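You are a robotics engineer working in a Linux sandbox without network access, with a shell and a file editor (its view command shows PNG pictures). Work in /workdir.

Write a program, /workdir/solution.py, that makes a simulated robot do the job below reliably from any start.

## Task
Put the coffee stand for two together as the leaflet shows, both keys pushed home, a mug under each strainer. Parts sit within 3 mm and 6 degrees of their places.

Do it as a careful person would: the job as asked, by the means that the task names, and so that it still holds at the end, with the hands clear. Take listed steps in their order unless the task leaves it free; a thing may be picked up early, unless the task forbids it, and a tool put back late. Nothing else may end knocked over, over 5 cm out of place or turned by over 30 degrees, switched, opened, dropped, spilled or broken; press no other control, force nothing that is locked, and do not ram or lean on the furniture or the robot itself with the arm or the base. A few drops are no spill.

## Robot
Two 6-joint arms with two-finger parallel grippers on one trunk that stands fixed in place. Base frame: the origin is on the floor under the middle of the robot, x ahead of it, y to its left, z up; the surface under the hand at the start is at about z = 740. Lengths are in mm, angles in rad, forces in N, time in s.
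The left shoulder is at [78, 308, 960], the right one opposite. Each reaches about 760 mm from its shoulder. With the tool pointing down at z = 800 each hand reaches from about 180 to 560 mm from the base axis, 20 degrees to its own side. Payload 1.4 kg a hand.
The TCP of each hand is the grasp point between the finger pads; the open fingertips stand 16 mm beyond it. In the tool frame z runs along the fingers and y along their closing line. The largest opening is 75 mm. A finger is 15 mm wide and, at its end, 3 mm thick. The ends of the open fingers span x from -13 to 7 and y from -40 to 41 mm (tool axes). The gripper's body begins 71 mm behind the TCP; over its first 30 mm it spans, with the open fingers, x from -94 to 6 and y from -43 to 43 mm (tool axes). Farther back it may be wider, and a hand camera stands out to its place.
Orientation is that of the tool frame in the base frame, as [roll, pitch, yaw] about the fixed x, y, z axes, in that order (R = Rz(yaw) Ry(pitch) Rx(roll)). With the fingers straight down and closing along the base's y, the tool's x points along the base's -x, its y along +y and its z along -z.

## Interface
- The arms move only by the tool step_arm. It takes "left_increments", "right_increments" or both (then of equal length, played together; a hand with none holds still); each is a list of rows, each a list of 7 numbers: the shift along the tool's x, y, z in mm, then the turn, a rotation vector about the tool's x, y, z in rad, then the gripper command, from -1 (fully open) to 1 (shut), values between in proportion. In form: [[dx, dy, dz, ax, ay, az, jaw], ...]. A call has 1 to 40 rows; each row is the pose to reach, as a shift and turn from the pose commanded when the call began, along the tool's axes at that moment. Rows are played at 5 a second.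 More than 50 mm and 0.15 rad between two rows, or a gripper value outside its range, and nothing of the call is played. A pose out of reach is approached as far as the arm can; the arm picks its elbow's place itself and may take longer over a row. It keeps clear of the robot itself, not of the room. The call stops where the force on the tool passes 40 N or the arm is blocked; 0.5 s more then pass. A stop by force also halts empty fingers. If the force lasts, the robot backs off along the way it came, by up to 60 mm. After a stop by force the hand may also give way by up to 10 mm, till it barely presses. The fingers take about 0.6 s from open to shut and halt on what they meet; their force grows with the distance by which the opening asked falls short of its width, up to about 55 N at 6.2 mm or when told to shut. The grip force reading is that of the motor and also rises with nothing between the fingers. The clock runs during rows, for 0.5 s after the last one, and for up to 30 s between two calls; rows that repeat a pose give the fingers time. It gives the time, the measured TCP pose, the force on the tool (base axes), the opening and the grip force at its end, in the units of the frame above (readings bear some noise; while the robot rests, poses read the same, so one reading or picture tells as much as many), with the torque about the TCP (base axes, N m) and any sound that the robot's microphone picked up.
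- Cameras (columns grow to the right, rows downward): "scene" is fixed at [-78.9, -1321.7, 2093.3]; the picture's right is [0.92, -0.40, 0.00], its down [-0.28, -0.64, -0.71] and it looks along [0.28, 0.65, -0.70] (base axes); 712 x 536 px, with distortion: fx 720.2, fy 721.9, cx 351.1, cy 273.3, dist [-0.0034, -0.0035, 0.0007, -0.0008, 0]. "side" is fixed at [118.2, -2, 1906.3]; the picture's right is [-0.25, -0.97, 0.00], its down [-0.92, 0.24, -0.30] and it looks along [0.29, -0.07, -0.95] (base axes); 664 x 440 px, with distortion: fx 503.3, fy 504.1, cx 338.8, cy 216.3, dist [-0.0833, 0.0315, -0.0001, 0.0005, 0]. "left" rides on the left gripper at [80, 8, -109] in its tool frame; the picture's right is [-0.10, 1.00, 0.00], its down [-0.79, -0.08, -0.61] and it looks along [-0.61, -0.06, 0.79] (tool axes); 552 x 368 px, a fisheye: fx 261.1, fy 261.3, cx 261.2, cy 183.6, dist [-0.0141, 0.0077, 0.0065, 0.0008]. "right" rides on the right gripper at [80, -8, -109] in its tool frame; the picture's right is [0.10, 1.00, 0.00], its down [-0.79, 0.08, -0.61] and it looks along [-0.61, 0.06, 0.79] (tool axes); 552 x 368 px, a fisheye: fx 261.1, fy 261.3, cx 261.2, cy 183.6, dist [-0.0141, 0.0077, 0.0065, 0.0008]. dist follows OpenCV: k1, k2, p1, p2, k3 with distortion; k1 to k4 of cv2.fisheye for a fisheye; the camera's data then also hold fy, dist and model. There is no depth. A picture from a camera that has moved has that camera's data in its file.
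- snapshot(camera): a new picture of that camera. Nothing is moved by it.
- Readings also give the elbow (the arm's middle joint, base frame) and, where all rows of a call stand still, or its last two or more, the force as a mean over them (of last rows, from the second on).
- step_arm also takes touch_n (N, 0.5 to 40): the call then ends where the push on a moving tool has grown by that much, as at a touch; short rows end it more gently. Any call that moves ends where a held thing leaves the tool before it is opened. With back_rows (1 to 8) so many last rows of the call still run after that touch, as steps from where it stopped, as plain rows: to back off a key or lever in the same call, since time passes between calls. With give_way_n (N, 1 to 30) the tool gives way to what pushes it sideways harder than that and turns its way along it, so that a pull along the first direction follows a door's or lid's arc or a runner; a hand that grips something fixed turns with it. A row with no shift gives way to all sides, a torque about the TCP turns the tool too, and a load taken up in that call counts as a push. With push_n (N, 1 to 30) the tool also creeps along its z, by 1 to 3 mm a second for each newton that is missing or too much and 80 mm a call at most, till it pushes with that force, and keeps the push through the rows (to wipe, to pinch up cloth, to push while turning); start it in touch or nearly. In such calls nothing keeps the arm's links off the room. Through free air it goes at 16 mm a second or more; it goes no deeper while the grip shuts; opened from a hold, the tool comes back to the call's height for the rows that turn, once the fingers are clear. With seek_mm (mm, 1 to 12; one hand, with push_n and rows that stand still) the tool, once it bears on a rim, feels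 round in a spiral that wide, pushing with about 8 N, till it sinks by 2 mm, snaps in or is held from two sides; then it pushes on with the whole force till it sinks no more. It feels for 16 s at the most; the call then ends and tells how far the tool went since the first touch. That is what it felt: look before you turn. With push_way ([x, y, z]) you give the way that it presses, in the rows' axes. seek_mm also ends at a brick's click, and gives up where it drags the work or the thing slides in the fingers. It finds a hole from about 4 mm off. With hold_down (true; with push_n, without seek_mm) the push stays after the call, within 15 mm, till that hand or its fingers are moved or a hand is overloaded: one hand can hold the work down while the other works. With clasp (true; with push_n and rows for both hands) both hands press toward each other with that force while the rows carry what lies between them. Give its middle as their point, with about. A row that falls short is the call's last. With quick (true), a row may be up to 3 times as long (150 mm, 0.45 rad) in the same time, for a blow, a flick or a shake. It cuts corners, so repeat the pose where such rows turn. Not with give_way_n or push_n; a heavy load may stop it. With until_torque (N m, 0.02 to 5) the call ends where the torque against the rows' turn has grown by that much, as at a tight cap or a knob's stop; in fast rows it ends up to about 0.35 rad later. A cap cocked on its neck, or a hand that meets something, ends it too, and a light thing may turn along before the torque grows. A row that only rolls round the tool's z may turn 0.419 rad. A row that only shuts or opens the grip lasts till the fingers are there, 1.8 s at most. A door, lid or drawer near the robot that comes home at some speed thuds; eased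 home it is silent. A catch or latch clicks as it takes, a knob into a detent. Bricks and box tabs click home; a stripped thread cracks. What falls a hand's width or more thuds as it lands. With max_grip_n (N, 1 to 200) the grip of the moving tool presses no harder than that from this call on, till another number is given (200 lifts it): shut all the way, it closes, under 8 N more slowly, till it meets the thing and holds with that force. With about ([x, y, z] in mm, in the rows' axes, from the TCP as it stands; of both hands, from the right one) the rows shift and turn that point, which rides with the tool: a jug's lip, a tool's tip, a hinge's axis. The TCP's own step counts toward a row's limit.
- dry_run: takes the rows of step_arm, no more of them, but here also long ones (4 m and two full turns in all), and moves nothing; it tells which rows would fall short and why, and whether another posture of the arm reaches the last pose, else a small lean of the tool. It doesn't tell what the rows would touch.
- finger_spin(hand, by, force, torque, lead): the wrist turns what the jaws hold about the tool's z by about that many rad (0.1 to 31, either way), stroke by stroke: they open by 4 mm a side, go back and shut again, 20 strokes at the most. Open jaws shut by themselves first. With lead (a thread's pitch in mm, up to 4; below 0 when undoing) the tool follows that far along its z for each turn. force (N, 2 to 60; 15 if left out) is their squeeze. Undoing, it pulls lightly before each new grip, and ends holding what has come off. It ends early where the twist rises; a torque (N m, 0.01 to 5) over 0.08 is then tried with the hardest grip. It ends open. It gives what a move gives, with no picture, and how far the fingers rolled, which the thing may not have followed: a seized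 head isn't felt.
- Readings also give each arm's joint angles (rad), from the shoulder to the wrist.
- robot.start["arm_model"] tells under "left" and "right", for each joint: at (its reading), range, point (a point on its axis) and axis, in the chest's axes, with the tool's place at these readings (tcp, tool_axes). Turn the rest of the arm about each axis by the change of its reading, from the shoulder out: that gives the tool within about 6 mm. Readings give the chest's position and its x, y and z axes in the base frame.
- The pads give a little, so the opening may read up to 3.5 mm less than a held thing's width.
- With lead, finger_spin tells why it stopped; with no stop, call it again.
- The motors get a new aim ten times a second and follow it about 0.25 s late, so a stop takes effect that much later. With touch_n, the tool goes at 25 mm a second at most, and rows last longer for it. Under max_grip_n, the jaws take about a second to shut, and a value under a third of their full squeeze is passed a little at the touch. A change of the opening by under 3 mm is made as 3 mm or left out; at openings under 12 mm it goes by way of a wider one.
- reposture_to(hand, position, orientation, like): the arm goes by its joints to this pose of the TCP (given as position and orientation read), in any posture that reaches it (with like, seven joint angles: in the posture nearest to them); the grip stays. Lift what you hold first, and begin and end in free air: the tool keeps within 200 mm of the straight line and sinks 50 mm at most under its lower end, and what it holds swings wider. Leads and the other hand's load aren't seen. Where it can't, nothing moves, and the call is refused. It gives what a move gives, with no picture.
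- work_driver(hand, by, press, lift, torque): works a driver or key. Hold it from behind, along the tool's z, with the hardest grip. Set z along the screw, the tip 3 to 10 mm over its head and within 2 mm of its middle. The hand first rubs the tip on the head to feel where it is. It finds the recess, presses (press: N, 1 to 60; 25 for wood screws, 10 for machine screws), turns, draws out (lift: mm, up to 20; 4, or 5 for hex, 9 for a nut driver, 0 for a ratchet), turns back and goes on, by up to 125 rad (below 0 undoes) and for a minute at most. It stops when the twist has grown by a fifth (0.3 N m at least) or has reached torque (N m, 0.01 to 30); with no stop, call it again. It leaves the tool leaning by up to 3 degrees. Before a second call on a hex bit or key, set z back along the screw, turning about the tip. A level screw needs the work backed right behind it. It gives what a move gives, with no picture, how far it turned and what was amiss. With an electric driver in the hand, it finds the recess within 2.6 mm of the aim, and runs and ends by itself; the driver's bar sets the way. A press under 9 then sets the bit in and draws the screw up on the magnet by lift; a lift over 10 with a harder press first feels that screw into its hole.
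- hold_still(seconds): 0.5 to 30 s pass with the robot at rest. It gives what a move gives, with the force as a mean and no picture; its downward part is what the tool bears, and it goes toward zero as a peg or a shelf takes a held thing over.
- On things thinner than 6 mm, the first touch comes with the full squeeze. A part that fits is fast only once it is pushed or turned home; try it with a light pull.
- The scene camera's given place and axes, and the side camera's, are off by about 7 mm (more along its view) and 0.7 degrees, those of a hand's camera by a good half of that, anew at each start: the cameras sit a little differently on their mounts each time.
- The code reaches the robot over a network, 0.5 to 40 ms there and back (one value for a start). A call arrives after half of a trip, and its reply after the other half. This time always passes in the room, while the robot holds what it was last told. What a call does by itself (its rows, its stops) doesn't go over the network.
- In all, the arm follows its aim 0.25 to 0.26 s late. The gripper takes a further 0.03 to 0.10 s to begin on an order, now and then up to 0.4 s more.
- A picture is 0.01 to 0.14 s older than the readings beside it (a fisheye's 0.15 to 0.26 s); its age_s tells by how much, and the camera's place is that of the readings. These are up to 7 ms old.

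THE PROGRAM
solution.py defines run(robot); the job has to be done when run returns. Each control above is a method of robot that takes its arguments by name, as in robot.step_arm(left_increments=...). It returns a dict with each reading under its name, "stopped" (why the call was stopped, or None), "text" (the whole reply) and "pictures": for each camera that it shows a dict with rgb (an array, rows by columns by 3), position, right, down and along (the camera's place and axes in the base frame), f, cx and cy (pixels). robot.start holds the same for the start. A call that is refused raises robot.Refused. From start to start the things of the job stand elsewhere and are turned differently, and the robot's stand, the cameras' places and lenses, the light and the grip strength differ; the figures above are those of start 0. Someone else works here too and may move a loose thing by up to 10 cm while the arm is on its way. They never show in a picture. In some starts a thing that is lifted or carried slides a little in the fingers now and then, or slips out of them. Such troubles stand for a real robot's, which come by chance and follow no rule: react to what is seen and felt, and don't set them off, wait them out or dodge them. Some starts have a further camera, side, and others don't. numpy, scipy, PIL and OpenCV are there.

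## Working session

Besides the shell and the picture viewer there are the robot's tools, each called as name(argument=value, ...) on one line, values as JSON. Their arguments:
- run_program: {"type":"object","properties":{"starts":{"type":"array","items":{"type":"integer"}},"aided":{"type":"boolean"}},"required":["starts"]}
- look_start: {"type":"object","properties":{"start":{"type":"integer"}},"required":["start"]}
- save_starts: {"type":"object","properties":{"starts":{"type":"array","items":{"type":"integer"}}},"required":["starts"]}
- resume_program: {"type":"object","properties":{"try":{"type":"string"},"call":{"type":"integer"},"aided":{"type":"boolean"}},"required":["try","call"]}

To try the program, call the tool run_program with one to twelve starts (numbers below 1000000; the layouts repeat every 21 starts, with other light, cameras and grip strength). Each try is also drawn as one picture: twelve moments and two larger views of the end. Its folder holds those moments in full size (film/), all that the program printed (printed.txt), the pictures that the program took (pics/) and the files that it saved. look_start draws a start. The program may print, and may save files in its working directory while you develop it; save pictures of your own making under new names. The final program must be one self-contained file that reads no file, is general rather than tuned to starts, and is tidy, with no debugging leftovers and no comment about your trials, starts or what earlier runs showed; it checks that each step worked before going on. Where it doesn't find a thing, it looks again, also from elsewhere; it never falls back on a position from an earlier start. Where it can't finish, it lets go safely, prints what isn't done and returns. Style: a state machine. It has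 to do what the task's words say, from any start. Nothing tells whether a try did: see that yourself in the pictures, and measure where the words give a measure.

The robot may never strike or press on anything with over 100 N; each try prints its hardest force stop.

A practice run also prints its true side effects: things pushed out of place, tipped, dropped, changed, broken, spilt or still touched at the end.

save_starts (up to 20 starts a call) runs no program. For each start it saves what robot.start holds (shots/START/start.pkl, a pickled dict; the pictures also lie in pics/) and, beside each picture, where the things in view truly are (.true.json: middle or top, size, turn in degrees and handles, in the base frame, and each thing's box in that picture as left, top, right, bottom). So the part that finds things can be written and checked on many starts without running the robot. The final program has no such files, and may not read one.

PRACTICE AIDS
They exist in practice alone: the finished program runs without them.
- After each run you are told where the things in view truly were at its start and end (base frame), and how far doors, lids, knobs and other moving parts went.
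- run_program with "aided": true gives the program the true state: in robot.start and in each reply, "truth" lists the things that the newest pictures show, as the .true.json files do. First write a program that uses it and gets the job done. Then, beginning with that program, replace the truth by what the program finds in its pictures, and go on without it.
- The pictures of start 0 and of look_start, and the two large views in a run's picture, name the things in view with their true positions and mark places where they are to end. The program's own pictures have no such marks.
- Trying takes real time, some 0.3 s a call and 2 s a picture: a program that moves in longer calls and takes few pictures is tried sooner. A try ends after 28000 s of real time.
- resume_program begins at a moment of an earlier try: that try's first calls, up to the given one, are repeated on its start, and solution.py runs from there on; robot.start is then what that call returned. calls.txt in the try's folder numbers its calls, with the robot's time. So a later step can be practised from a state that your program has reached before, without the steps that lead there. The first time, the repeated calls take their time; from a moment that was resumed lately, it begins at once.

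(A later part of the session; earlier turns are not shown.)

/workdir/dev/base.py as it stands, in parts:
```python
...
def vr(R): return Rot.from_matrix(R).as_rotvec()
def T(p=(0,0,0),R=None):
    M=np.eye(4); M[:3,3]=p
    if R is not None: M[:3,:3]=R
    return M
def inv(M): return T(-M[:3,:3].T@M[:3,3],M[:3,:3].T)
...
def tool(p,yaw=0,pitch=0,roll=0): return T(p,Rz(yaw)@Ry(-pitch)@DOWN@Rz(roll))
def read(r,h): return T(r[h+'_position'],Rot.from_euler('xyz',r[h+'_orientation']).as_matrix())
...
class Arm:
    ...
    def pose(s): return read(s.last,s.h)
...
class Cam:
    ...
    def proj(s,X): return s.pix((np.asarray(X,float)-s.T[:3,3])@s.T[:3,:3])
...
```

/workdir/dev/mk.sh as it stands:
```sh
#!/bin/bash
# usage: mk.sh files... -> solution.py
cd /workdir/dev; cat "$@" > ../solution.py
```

View /workdir/tmp/a.png

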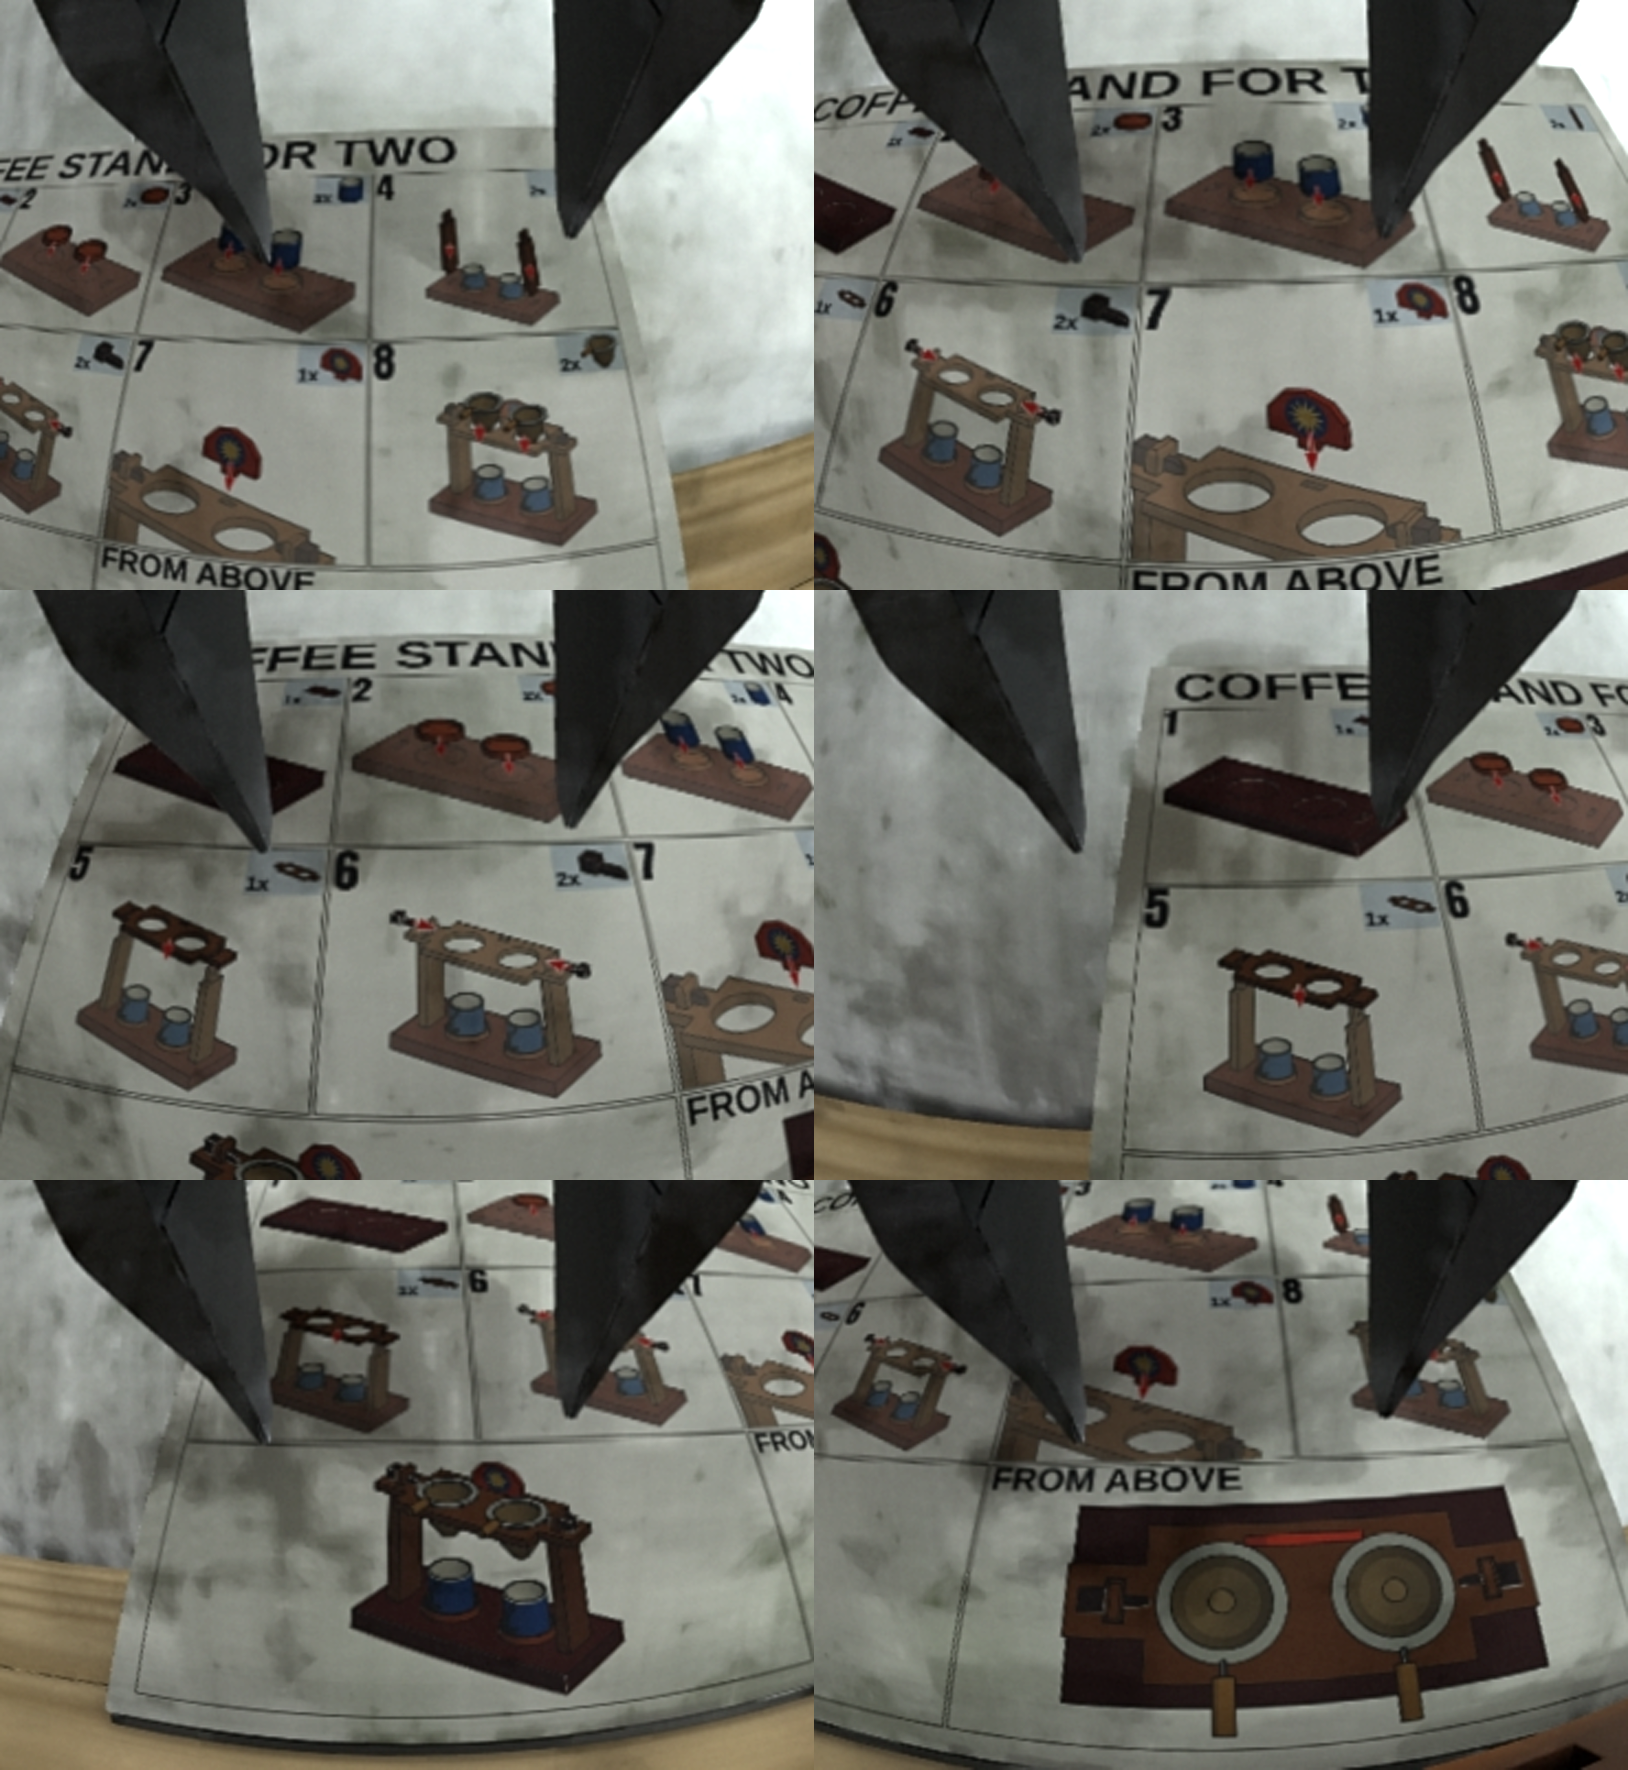

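```bash
cd /workdir; python3 - <<'E'
import cv2,glob,numpy as np
def crop(f,x0,y0,x1,y1,s):
    im=cv2.imread(f'runs/004_start12/pics/{f}_left.png')[::-1,::-1][100:368,100:470]
    c=im[int(y0/2.2):int(y1/2.2),int(x0/2.2):int(x1/2.2)].astype(float)
    c=255*(c/200).clip(0,1)**.6
    return cv2.resize(c.astype('uint8'),(s,s),interpolation=cv2.INTER_LANCZOS4)
a=crop('018',340,260,640,540,700);b=crop('014',370,290,620,510,700)
c=crop('021',240,290,740,580,700);d=crop('012',300,360,640,580,700)
cv2.imwrite('tmp/a.png',np.vstack([np.hstack([a,b]),np.hstack([c,d])]))
E
```

```text
(no output)
```

View /workdir/tmp/a.png

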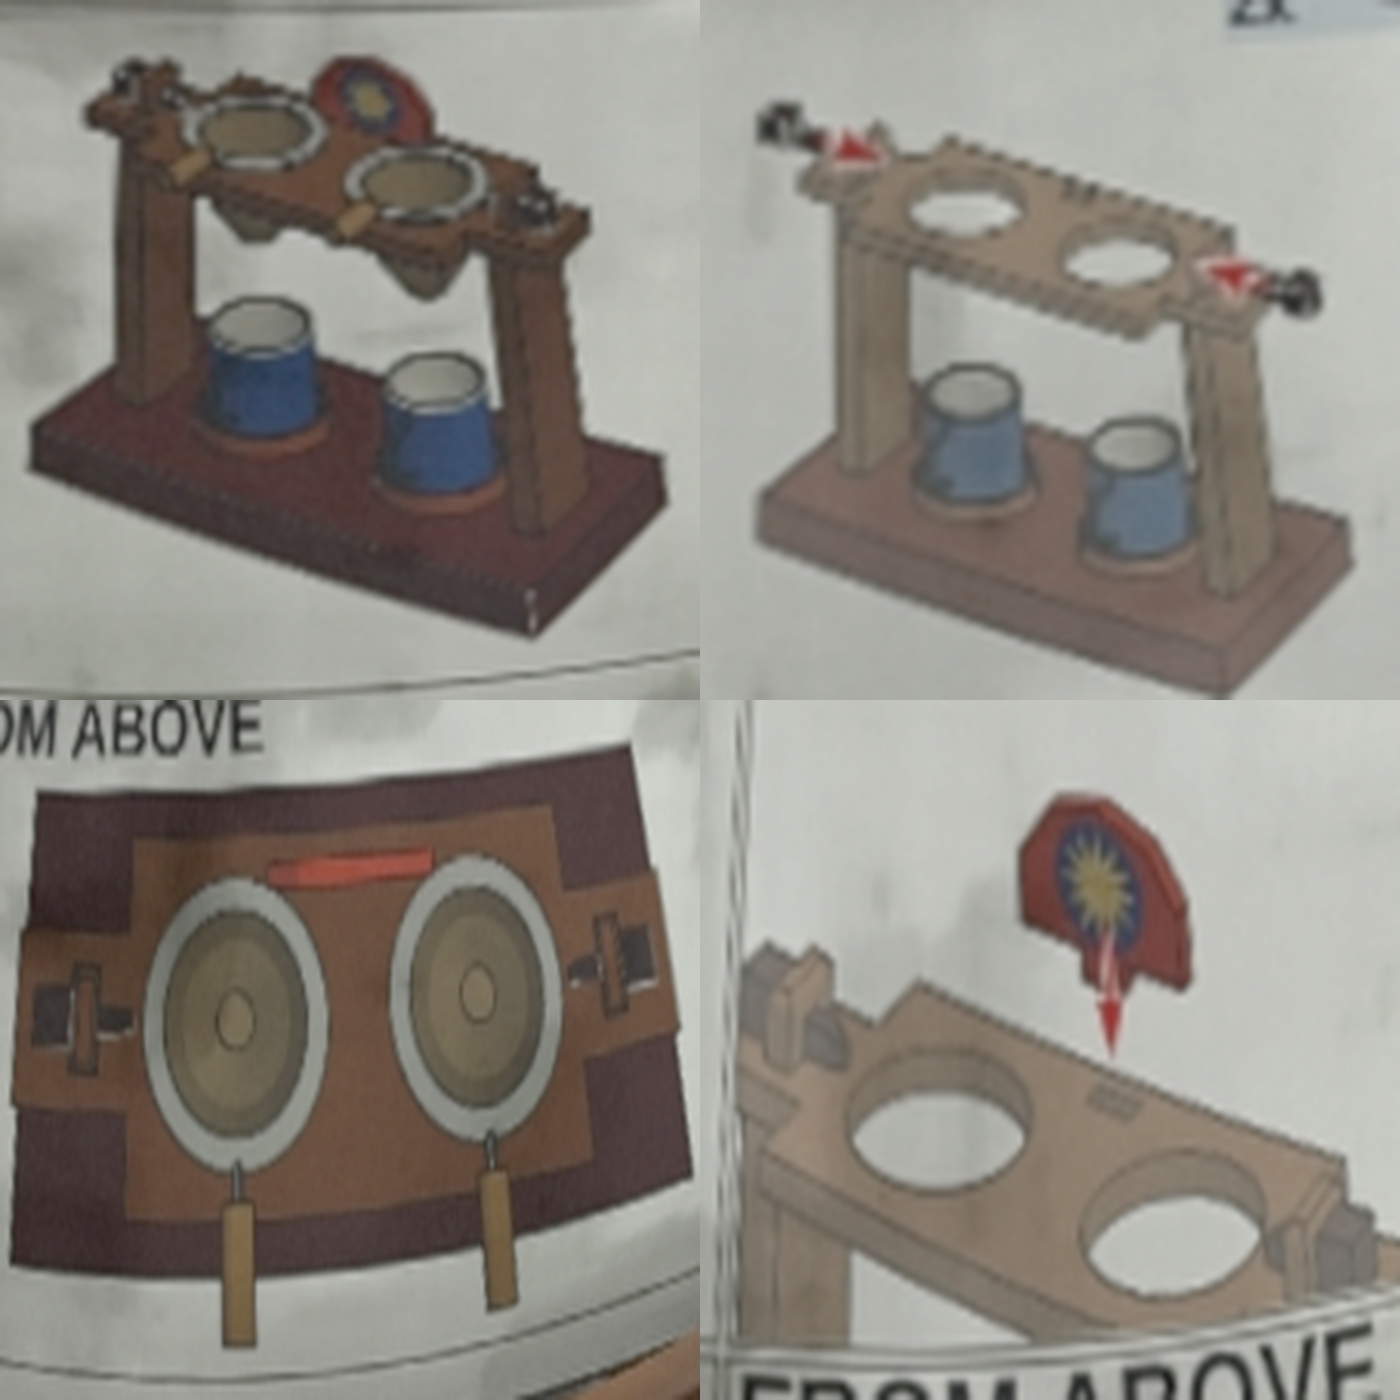

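```bash
cd /workdir
cat >> dev/base.py <<'E'
WAIST={'left':np.array([60.,300,960]),'right':np.array([60.,-300,960])}
LO=np.array([-2.5,-1.536,.24,-1.536,-1.536,-2.059]);HI=np.array([2.5,2.059,3.054,1.536,1.536,2.059])
def rots(a,ax):
    c,s=np.cos(a),np.sin(a);R=np.zeros(np.shape(a)+(3,3));i,j=[(1,2),(2,0),(0,1)][ax]
    R[...,ax,ax]=1;R[...,i,i]=c;R[...,j,j]=c;R[...,i,j]=-s;R[...,j,i]=s;return R
FLANGE=np.array([[0,0,1.],[0,1,0],[-1,0,0]])
def fk(h,q,pts=False):
    q=np.asarray(q,float);A=rots(q[...,0],2);S=WAIST[h]+20*A[...,0]
    E=S+264*(A@rots(q[...,1],1))[...,2]
    F=E+(A@rots(q[...,1]+q[...,2]-np.pi/2,1))@np.array([245,0,60.])
    B=A@rots(q[...,1]+q[...,2]+q[...,3]-np.pi/2,1);W=F+74*B[...,0]
    R=B@rots(q[...,4],2)@rots(q[...,5],0)@FLANGE
    M=np.zeros(q.shape[:-1]+(4,4));M[...,3,3]=1;M[...,:3,:3]=R;M[...,:3,3]=W+R@np.array([44,0,166.3])
    return (M,S,E,F,W,A,B) if pts else M
def ik(h,M):
    R=M[...,:3,:3];W=M[...,:3,3]-R@np.array([44,0,166.3])-WAIST[h]
    az=np.arctan2(W[...,1],W[...,0]);L=rots(-az,2)@R@FLANGE.T
    th=np.arctan2(-L[...,2,0],L[...,0,0]);q5=np.arcsin(np.clip(L[...,1,0],-1,1));q6=np.arctan2(-L[...,1,2],L[...,1,1])
    r=np.hypot(W[...,0],W[...,1])-20-74*np.cos(th);z=W[...,2]+74*np.sin(th);d=np.hypot(r,z);f=np.hypot(245,60)
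    bend=np.arccos(np.clip((d*d-264**2-f*f)/(2*264*f),-1,1))
    q2=np.arctan2(r,z)-np.arctan2(f*np.sin(bend),264+f*np.cos(bend));q3=bend+np.arctan2(60,245)
    q=np.stack([az,q2,q3,th-q2-q3+np.pi/2,q5,q6],-1)
    return q,np.minimum(np.minimum(q-LO,HI-q)[...,[0,1,3,4,5]].min(-1),np.minimum(HI[2]-q3,(264+f-d)/60))
E
cat > tmp/t.py <<'E'
import sys; sys.path.insert(0,'dev')
from base import *
for i in (0,6,11,12):
    s=pickle.load(open(f'shots/{i}/start.pkl','rb'))
    for h in ('left','right'):
        P=read(s,h);q,m=ik(h,P);print(h,q,m,np.array(s[h+'_joint angles'])[[0,1,3,4,5,6]],np.abs(fk(h,q)-P).max())
        print('   cam in tool',(inv(P)@Cam(s['pictures'][h]).T)[:3].ravel())
for r,sn in pickle.load(open('runs/004_start12/log.pkl','rb'))[3:]:
    P=read(r,'left');q,m=ik('left',P);print(q,m,np.array(r['left_joint angles'])[[0,1,3,4,5,6]]-[0,0,0,0,np.pi/2,0])
E
python3 tmp/t.py
```

```text
left [0.417 0.096 1.78  1.264 0.01  0.418] 0.27246338766256106 [-0.417  0.096  1.778  1.264  1.581 -0.419] 1.1368683772161603e-13
   cam in tool [  -0.098   -0.787   -0.609   80.329    0.995   -0.077   -0.061    7.528    0.001   -0.612    0.791 -109.066]
right [-0.744  0.063  1.636  1.435 -0.009 -0.74 ] 0.10142650289032895 [-0.744  0.063  1.635  1.436  1.58  -0.74 ] 2.2737367544323206e-13
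   cam in tool [   0.098   -0.787   -0.609   80.172    0.995    0.077    0.06    -9.379    0.      -0.612    0.791 -110.391]
left [1.09  0.378 1.422 1.337 0.008 1.089] 0.19929205336516453 [-1.091  0.377  1.422  1.337  1.58  -1.089] 1.1102230246251565e-16
   cam in tool [  -0.098   -0.787   -0.609   80.635    0.995   -0.078   -0.06     8.266    0.      -0.612    0.791 -109.131]
right [0.913 0.586 1.116 1.441 0.004 0.907] 0.09548362068528449 [0.913 0.585 1.117 1.44  1.567 0.909] 2.2737367544323206e-13
   cam in tool [   0.096   -0.786   -0.61    81.283    0.995    0.076    0.059   -7.373    0.      -0.613    0.79  -109.688]
left [-0.947  0.658  0.991  1.485 -0.002 -0.946] 0.05076353392155575 [0.946 0.658 0.991 1.485 1.567 0.944] 1.1368683772161603e-13
   cam in tool [  -0.099   -0.786   -0.61    80.196    0.995   -0.077   -0.062    8.251    0.002   -0.613    0.79  -109.317]
right [-1.036  0.036  1.84   1.257 -0.008 -1.035] 0.2786937433154919 [-1.035  0.037  1.84   1.258  1.58  -1.035] 3.410605131648481e-13
   cam in tool [   0.097   -0.787   -0.609   81.628    0.995    0.077    0.059   -7.801    0.001   -0.612    0.791 -110.179]
left [-0.55   0.284  1.548  1.307 -0.005 -0.548] 0.22936471733930452 [0.548 0.284 1.548 1.307 1.566 0.548] 1.1368683772161603e-13
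   cam in tool [  -0.096   -0.788   -0.609   79.815    0.995   -0.075   -0.059    8.463    0.001   -0.612    0.791 -109.149]
right [ 0.324  0.299  1.534  1.321 -0.005  0.326] 0.21486778680426077 [0.325 0.3   1.532 1.321 1.576 0.326] 1.1368683772161603e-13
   cam in tool [   0.099   -0.788   -0.608   80.497    0.995    0.078    0.061   -6.573   -0.      -0.611    0.791 -110.148]
[-0.352  1.184  0.578  0.242  0.211 -0.1  ] 0.12274883055400115 [0.353 1.185 0.578 0.243 0.211 0.099]
[-0.177  1.072  0.822  0.117  0.054 -0.025] 0.3613305865203624 [0.178 1.072 0.82  0.12  0.054 0.024]
[-0.002  1.082  0.779  0.134 -0.104  0.048] 0.30964900364399456 [ 0.002  1.082  0.775  0.136 -0.105 -0.049]
[-0.085  0.981  1.308 -0.275 -0.034  0.016] 1.0784617514710042 [ 0.086  0.981  1.306 -0.274 -0.035 -0.017]
[-0.453  1.088  1.066 -0.133  0.295 -0.141] 0.7226941307343708 [ 0.454  1.087  1.066 -0.133  0.297  0.141]
```

```bash
cd /workdir; cat >> dev/base.py <<'E'
def jgo(A,G,hold=2,speed=1.,**kw):
    q0=ik(A.h,A.cmd)[0];q1=ik(A.h,G)[0];P=fk(A.h,q0+np.linspace(0,1,200)[:,None]*(q1-q0))
    d=np.maximum(np.linalg.norm(np.diff(P[:,:3,3],axis=0),axis=1)/40,Rot.from_matrix(P[1:,:3,:3]@P[:-1,:3,:3].transpose(0,2,1)).magnitude()/.12)/speed
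    s=np.r_[0,np.cumsum(d)];n=max(1,int(np.ceil(s[-1])));t=np.interp(np.arange(1,n+1)/n*s[-1],s,np.linspace(0,1,200))
    W=list(fk(A.h,q0+t[:,None]*(q1-q0)));W+=[W[-1]]*hold
    while W:
        c,W=W[:40],W[40:];D=[inv(A.cmd)@w for w in c]
        A.last=A.r.step_arm(**{A.h+'_increments':[[*map(float,np.r_[x[:3,3],vr(x[:3,:3])]),float(A.jaw)] for x in D]},**kw);A.cmd=c[-1]
        if A.last['stopped']: print('STOP',A.last['stopped']);A.cmd=A.pose();break
    return A.last
CAM={'left':T([80,8,-109],np.array([[-.098,-.787,-.609],[.995,-.077,-.061],[0,-.612,.791]])),'right':T([80,-8,-109],np.array([[.098,-.787,-.609],[.995,.077,.061],[0,-.612,.791]]))}
HANDPTS=np.array([[0,40,16],[0,-40,16],[95,8,-109],[80,25,-95],[80,-25,-95],[-94,43,-71],[-94,-43,-71],[6,43,-71],[6,-43,-71],[-44,0,-166],[-44,0,-240]],float)
def hpts(M): return HANDPTS@M[...,:3,:3].swapaxes(-1,-2)+M[...,None,:3,3]
E
cat > dev/e3.py <<'E'
def views(h,P,n,dist,floor,rng,xmax):
    out=[];dirs=[]
    for _ in range(20000):
        R=tool([0,0,0],rng.uniform(-120,120),rng.uniform(0,65),rng.uniform(-120,120))[:3,:3]
        d=np.array([-np.tan(np.radians(rng.uniform(8,20))),0,1]);d/=np.linalg.norm(d)
        c=P-R@d*rng.uniform(*dist);M=T(c-R@CAM[h][:3,3],R)
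        if ik(h,M)[1]<.1: continue
        p=hpts(M)
        if p[:,2].min()<floor or p[:,0].max()>xmax or p[:,0].min()<220: continue
        out.append(M);dirs.append(R@d)
        if len(out)>150: break
    if not out: return []
    dirs=np.array(dirs);sel=[int(np.argmin(dirs[:,2]))]
    while len(sel)<min(n,len(out)): sel.append(int(np.argmin((dirs@dirs[sel].T).max(1))))
    return [out[i] for i in sel]
def visit(A,M,floor):
    q0=ik(A.h,A.cmd)[0];q1=ik(A.h,M)[0]
    p=hpts(fk(A.h,q0+np.linspace(0,1,30)[:,None]*(q1-q0)))
    if p[...,2].min()<floor-8 or p[...,0].max()>720:
        jgo(A,HOME[A.h],0)
    return jgo(A,M)
HOME={'left':tool([400,400,1020],0,30),'right':tool([400,-400,1020],0,30)}
def run(robot):
    L=Arm(robot,'left');R=Arm(robot,'right');rng=np.random.default_rng(0);log=[]
    jgo(R,HOME['right']);jgo(L,HOME['left'])
    def tour(A,name,P,n,dist,floor):
        for M in views(A.h,np.array(P,float),n,dist,floor,rng,680):
            r=visit(A,M,floor);s=robot.snapshot(camera=A.h);log.append((name,A.h,r,s['pictures'][A.h],A.cmd))
    tour(L,'key',[279,328,750],6,(110,150),765)
    tour(L,'postfoot',[395,224,750],4,(130,170),785)
    tour(L,'posttop',[600,224,750],4,(130,170),785)
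    tour(L,'crest',[530,380,780],5,(130,170),822)
    tour(L,'base',[445,100,773],4,(140,190),795)
    tour(L,'board',[600,90,766],4,(140,200),795)
    jgo(L,HOME['left'])
    tour(R,'dish',[289,-165,750],5,(120,160),775)
    tour(R,'mug',[588,-260,775],5,(140,180),825)
    tour(R,'cone',[412,-470,850],5,(150,200),880)
    tour(R,'base',[445,-60,773],4,(160,260),820)
    tour(R,'board',[600,-60,766],3,(160,260),820)
    jgo(R,HOME['right'])
    pickle.dump(log,open('log.pkl','wb'))
E
dev/mk.sh base.py e3.py
```

```text
(no output)
```

run_program(starts=[12])

```text
start 12: the program ran to its end; ended at 287 s after 130 calls; force stops 0; side effects: none; picture: runs/005_start12/film.png
truly, at the start (base frame, mm): stand post middle [500.0, 224.0, 749.0], turned -179.0 degrees; wooden key middle [279.0, 328.0, 750.0], turned -104.0 degrees; drip dish middle [437.0, -261.0, 748.0], turned -174.0 degrees; blue enamel mug middle [720.0, -273.0, 771.0], turned -55.0 degrees; strainer cone middle [412.0, -449.0, 812.0], turned 0.0 degrees; stand post middle [504.0, 316.0, 749.0], turned 180.0 degrees; wooden key middle [649.0, 254.0, 750.0], turned 96.0 degrees; drip dish middle [289.0, -165.0, 748.0], turned -32.0 degrees; blue enamel mug middle [588.0, -260.0, 771.0], turned 97.0 degrees; strainer cone middle [508.0, -449.0, 812.0], turned 0.0 degrees; top board middle [600.0, 0.0, 759.0], turned -90.0 degrees; painted crest middle [530.0, 380.0, 776.0], turned 0.0 degrees; stand base middle [445.0, 0.0, 756.0], turned -90.0 degrees
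truly, at the end (base frame, mm): stand post middle [500.0, 224.0, 749.0], turned -179.0 degrees; wooden key middle [279.0, 328.0, 750.0], turned -104.0 degrees; drip dish middle [437.0, -261.0, 748.0], turned -174.0 degrees; blue enamel mug middle [720.0, -273.0, 771.0], turned -55.0 degrees; strainer cone middle [412.0, -449.0, 812.0], turned 0.0 degrees; stand post middle [504.0, 316.0, 749.0], turned 180.0 degrees; wooden key middle [649.0, 254.0, 750.0], turned 96.0 degrees; drip dish middle [289.0, -165.0, 748.0], turned -32.0 degrees; blue enamel mug middle [588.0, -260.0, 771.0], turned 97.0 degrees; strainer cone middle [508.0, -449.0, 812.0], turned 0.0 degrees; top board middle [600.0, 0.0, 759.0], turned -90.0 degrees; painted crest middle [530.0, 380.0, 776.0], turned 0.0 degrees
```

```bash
cd /workdir; cat > tmp/t.py <<'E'
import sys; sys.path.insert(0,'dev')
from base import *
log=pickle.load(open('runs/005_start12/log.pkl','rb'))
P={'key':[279,328,750],'postfoot':[395,224,750],'posttop':[600,224,750],'crest':[530,380,780],'dish':[289,-165,750],'mug':[588,-260,775],'cone':[412,-470,850]}
def sheet(names,out,half,size,cols):
    ims=[]
    for i,(n,h,r,p,cmd) in enumerate(log):
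        if n not in names: continue
        c=Cam(p);u=c.proj(P[n]);hh=half[n]
        im=cv2.getRectSubPix(p['rgb'],(2*hh,2*hh),(float(round(u[0])),float(round(u[1]))))
        im=(255*(im/220).clip(0,1)**.6).astype('uint8')
        im=cv2.resize(im,(size,size),interpolation=cv2.INTER_CUBIC)[...,::-1].copy();cv2.putText(im,str(i),(5,20),0,.7,(0,255,255),2);ims.append(im)
    while len(ims)%cols: ims.append(ims[0]*0)
    cv2.imwrite(out,np.vstack([np.hstack(ims[i:i+cols]) for i in range(0,len(ims),cols)]))
half=dict(key=75,postfoot=85,posttop=85,crest=100,dish=100,mug=100,cone=130)
sheet(['key','postfoot','posttop','crest'],'tmp/a.png',half,380,5)
sheet(['dish','mug','cone'],'tmp/b.png',half,380,5)
E
python3 tmp/t.py
```

```text
(no output)
```

View /workdir/tmp/a.png

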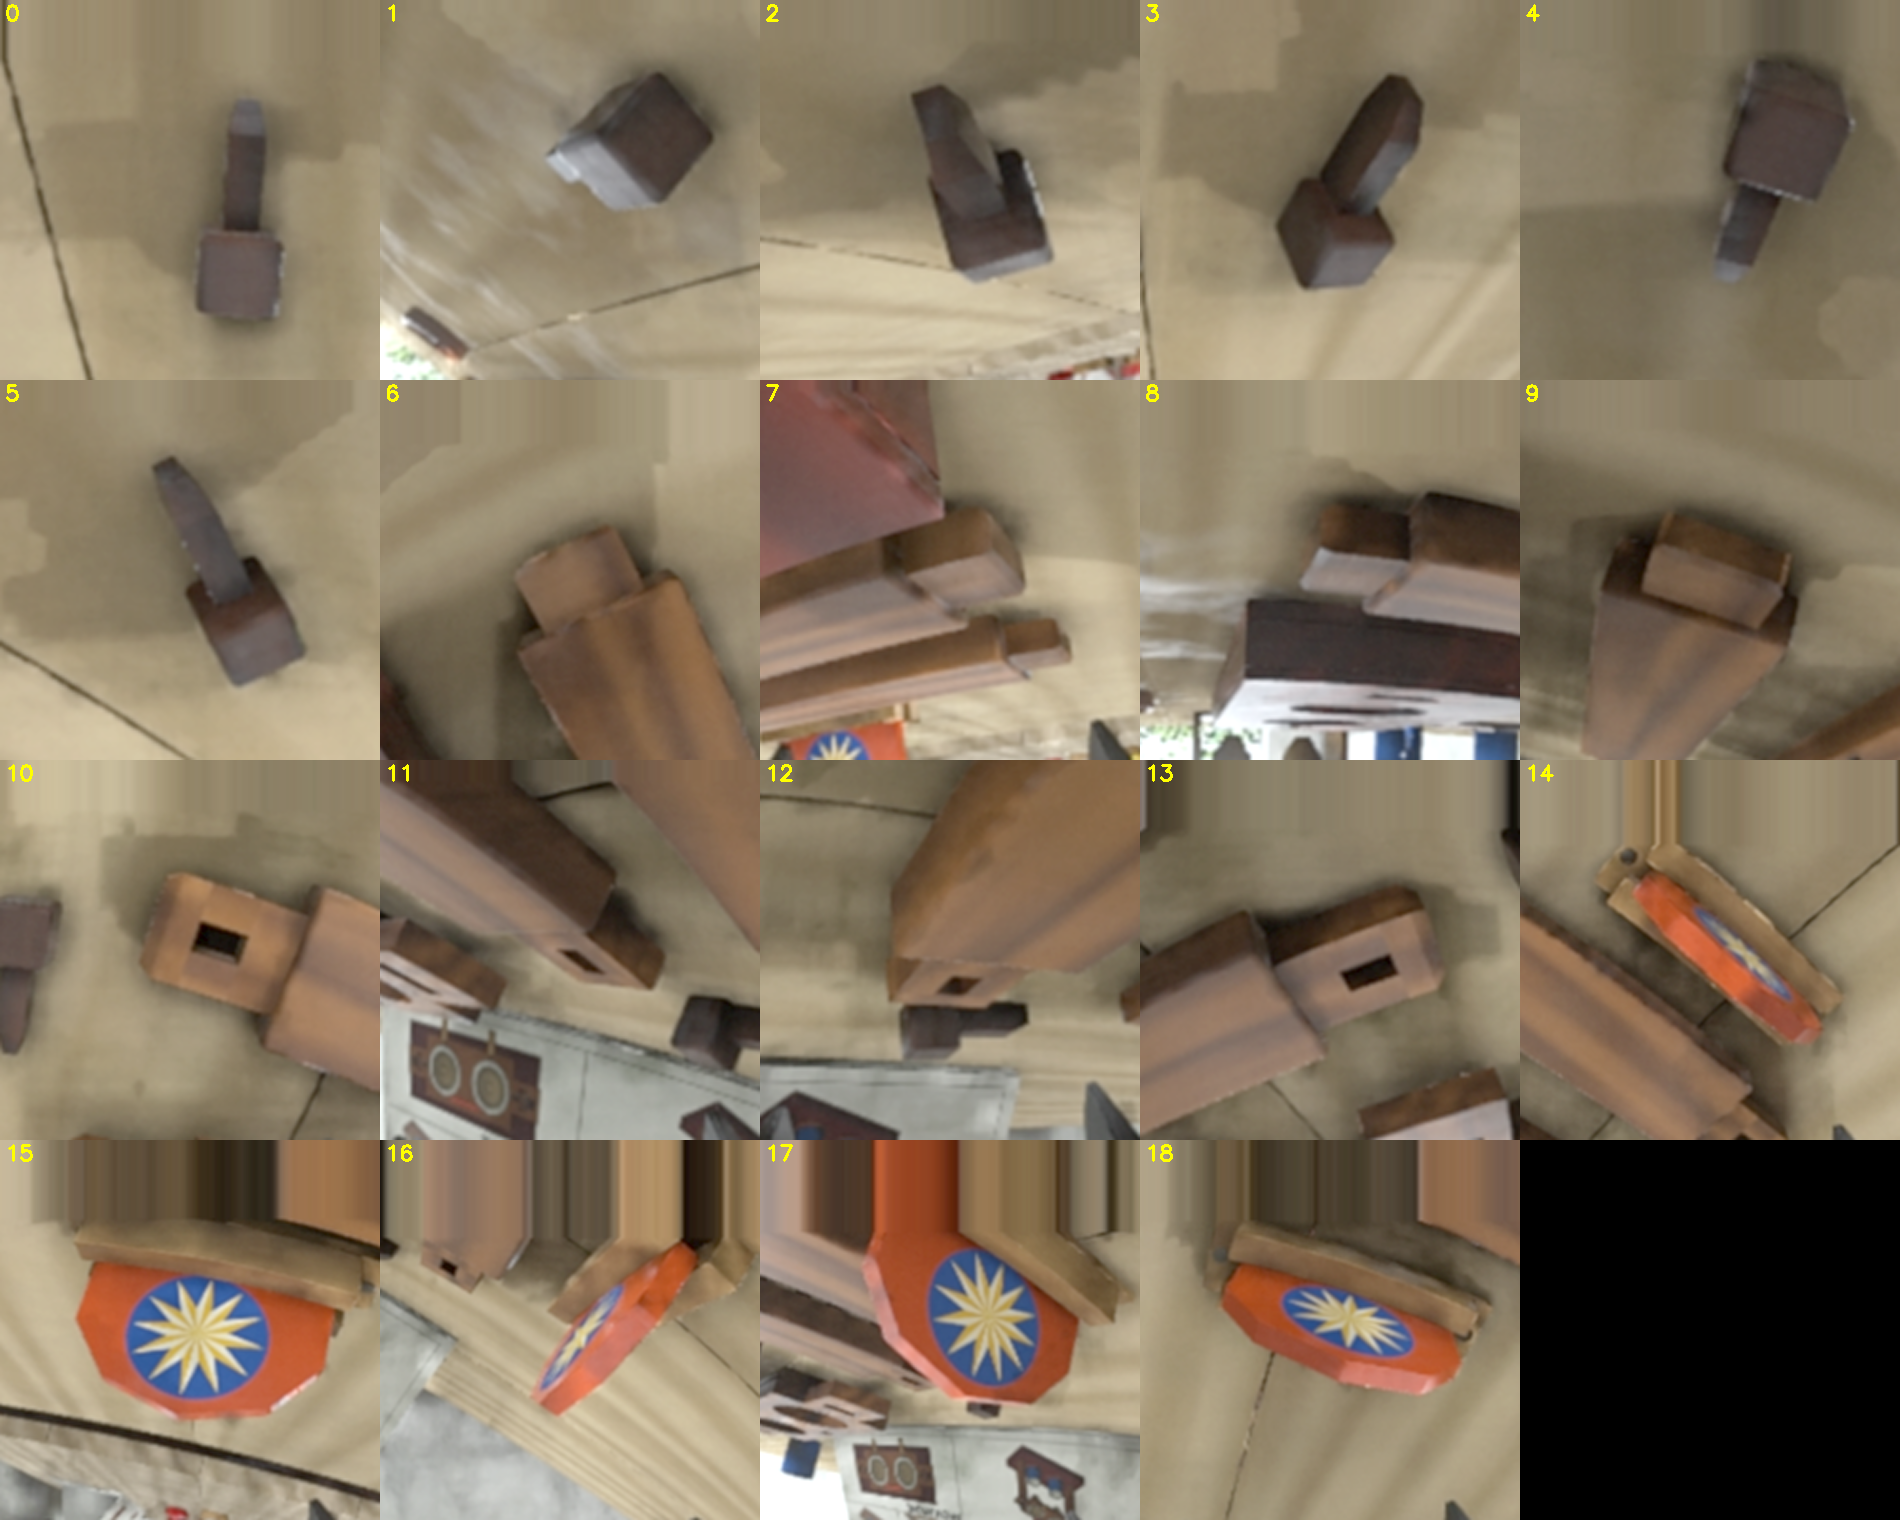

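View /workdir/tmp/b.png

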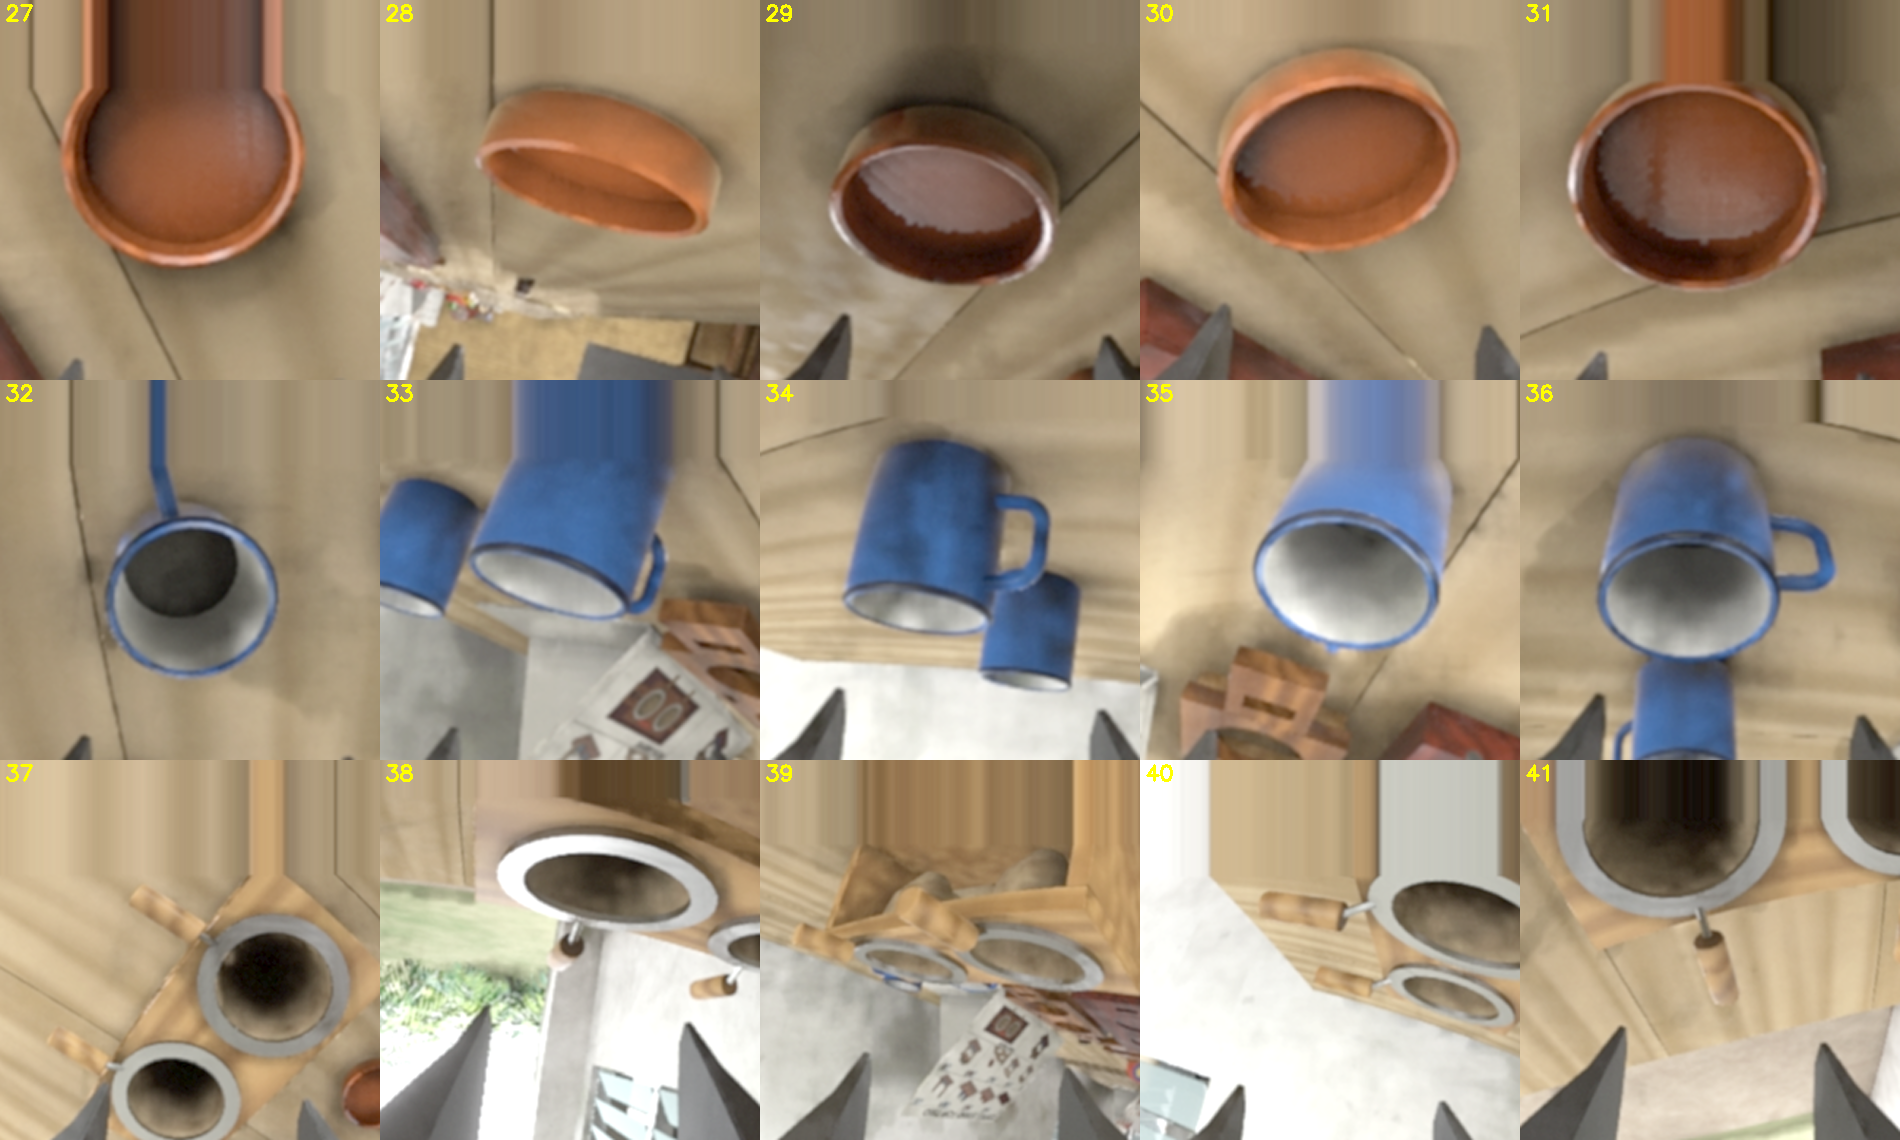

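```bash
cd /workdir
cat > dev/edge0.py <<'E'
from base import *
from scipy.spatial import ConvexHull
def box(x0,x1,y0,y1,z0,z1): return np.array([[x,y,z] for x in(x0,x1) for y in(y0,y1) for z in(z0,z1)],float)
def ring(r,z,n=40,x=0,y=0):
    a=np.arange(n)*2*np.pi/n; return np.c_[x+r*np.cos(a),y+r*np.sin(a),np.full(n,z)]
def rect(x0,x1,y0,y1,z): return np.array([[x0,y0,z],[x1,y0,z],[x1,y1,z],[x0,y1,z]],float)
class Shape:
    """edges as segments (a,b,n1,n2,kind); convex occluders"""
    def __init__(s): s.seg=[];s.sol=[]
    def solid(s,V,edges=True):
        V=np.asarray(V,float);H=ConvexHull(V);s.sol.append((np.unique(H.equations.round(5),axis=0),V))
        if edges:
            for i,nb in enumerate(H.neighbors):
                for k,j in enumerate(nb):
                    if j>i and H.equations[i,:3]@H.equations[j,:3]<.99999:
                        a,b=sorted(np.delete(H.simplices[i],k));s.seg.append((V[a],V[b],H.equations[i,:3],H.equations[j,:3],(len(s.sol),a,b)))
        return s
    def rim(s,V,n):
        V=np.asarray(V,float);n=np.array(n,float);c=V.mean(0)
        for k,(a,b) in enumerate(zip(V,np.roll(V,-1,0))):
            s.seg.append((a,b,n,n,(-len(s.seg),0,0)))
        return s
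E
cat > tmp/t.py <<'E'
import sys; sys.path.insert(0,'dev')
from base import *
log=pickle.load(open('runs/005_start12/log.pkl','rb'))
ims=[]
for i in (19,22,23,24,42,45,46,48):
    im=(255*(log[i][3]['rgb']/230).clip(0,1)**.7).astype('uint8')[:280,:,::-1].copy();im=cv2.resize(im,None,fx=1.6,fy=1.6,interpolation=cv2.INTER_CUBIC);cv2.putText(im,str(i),(5,20),0,.7,(0,255,255),2);ims.append(im)
cv2.imwrite('tmp/a.png',np.vstack([np.hstack(ims[i:i+2]) for i in range(0,8,2)]))
E
python3 tmp/t.py
```

```text
(no output)
```

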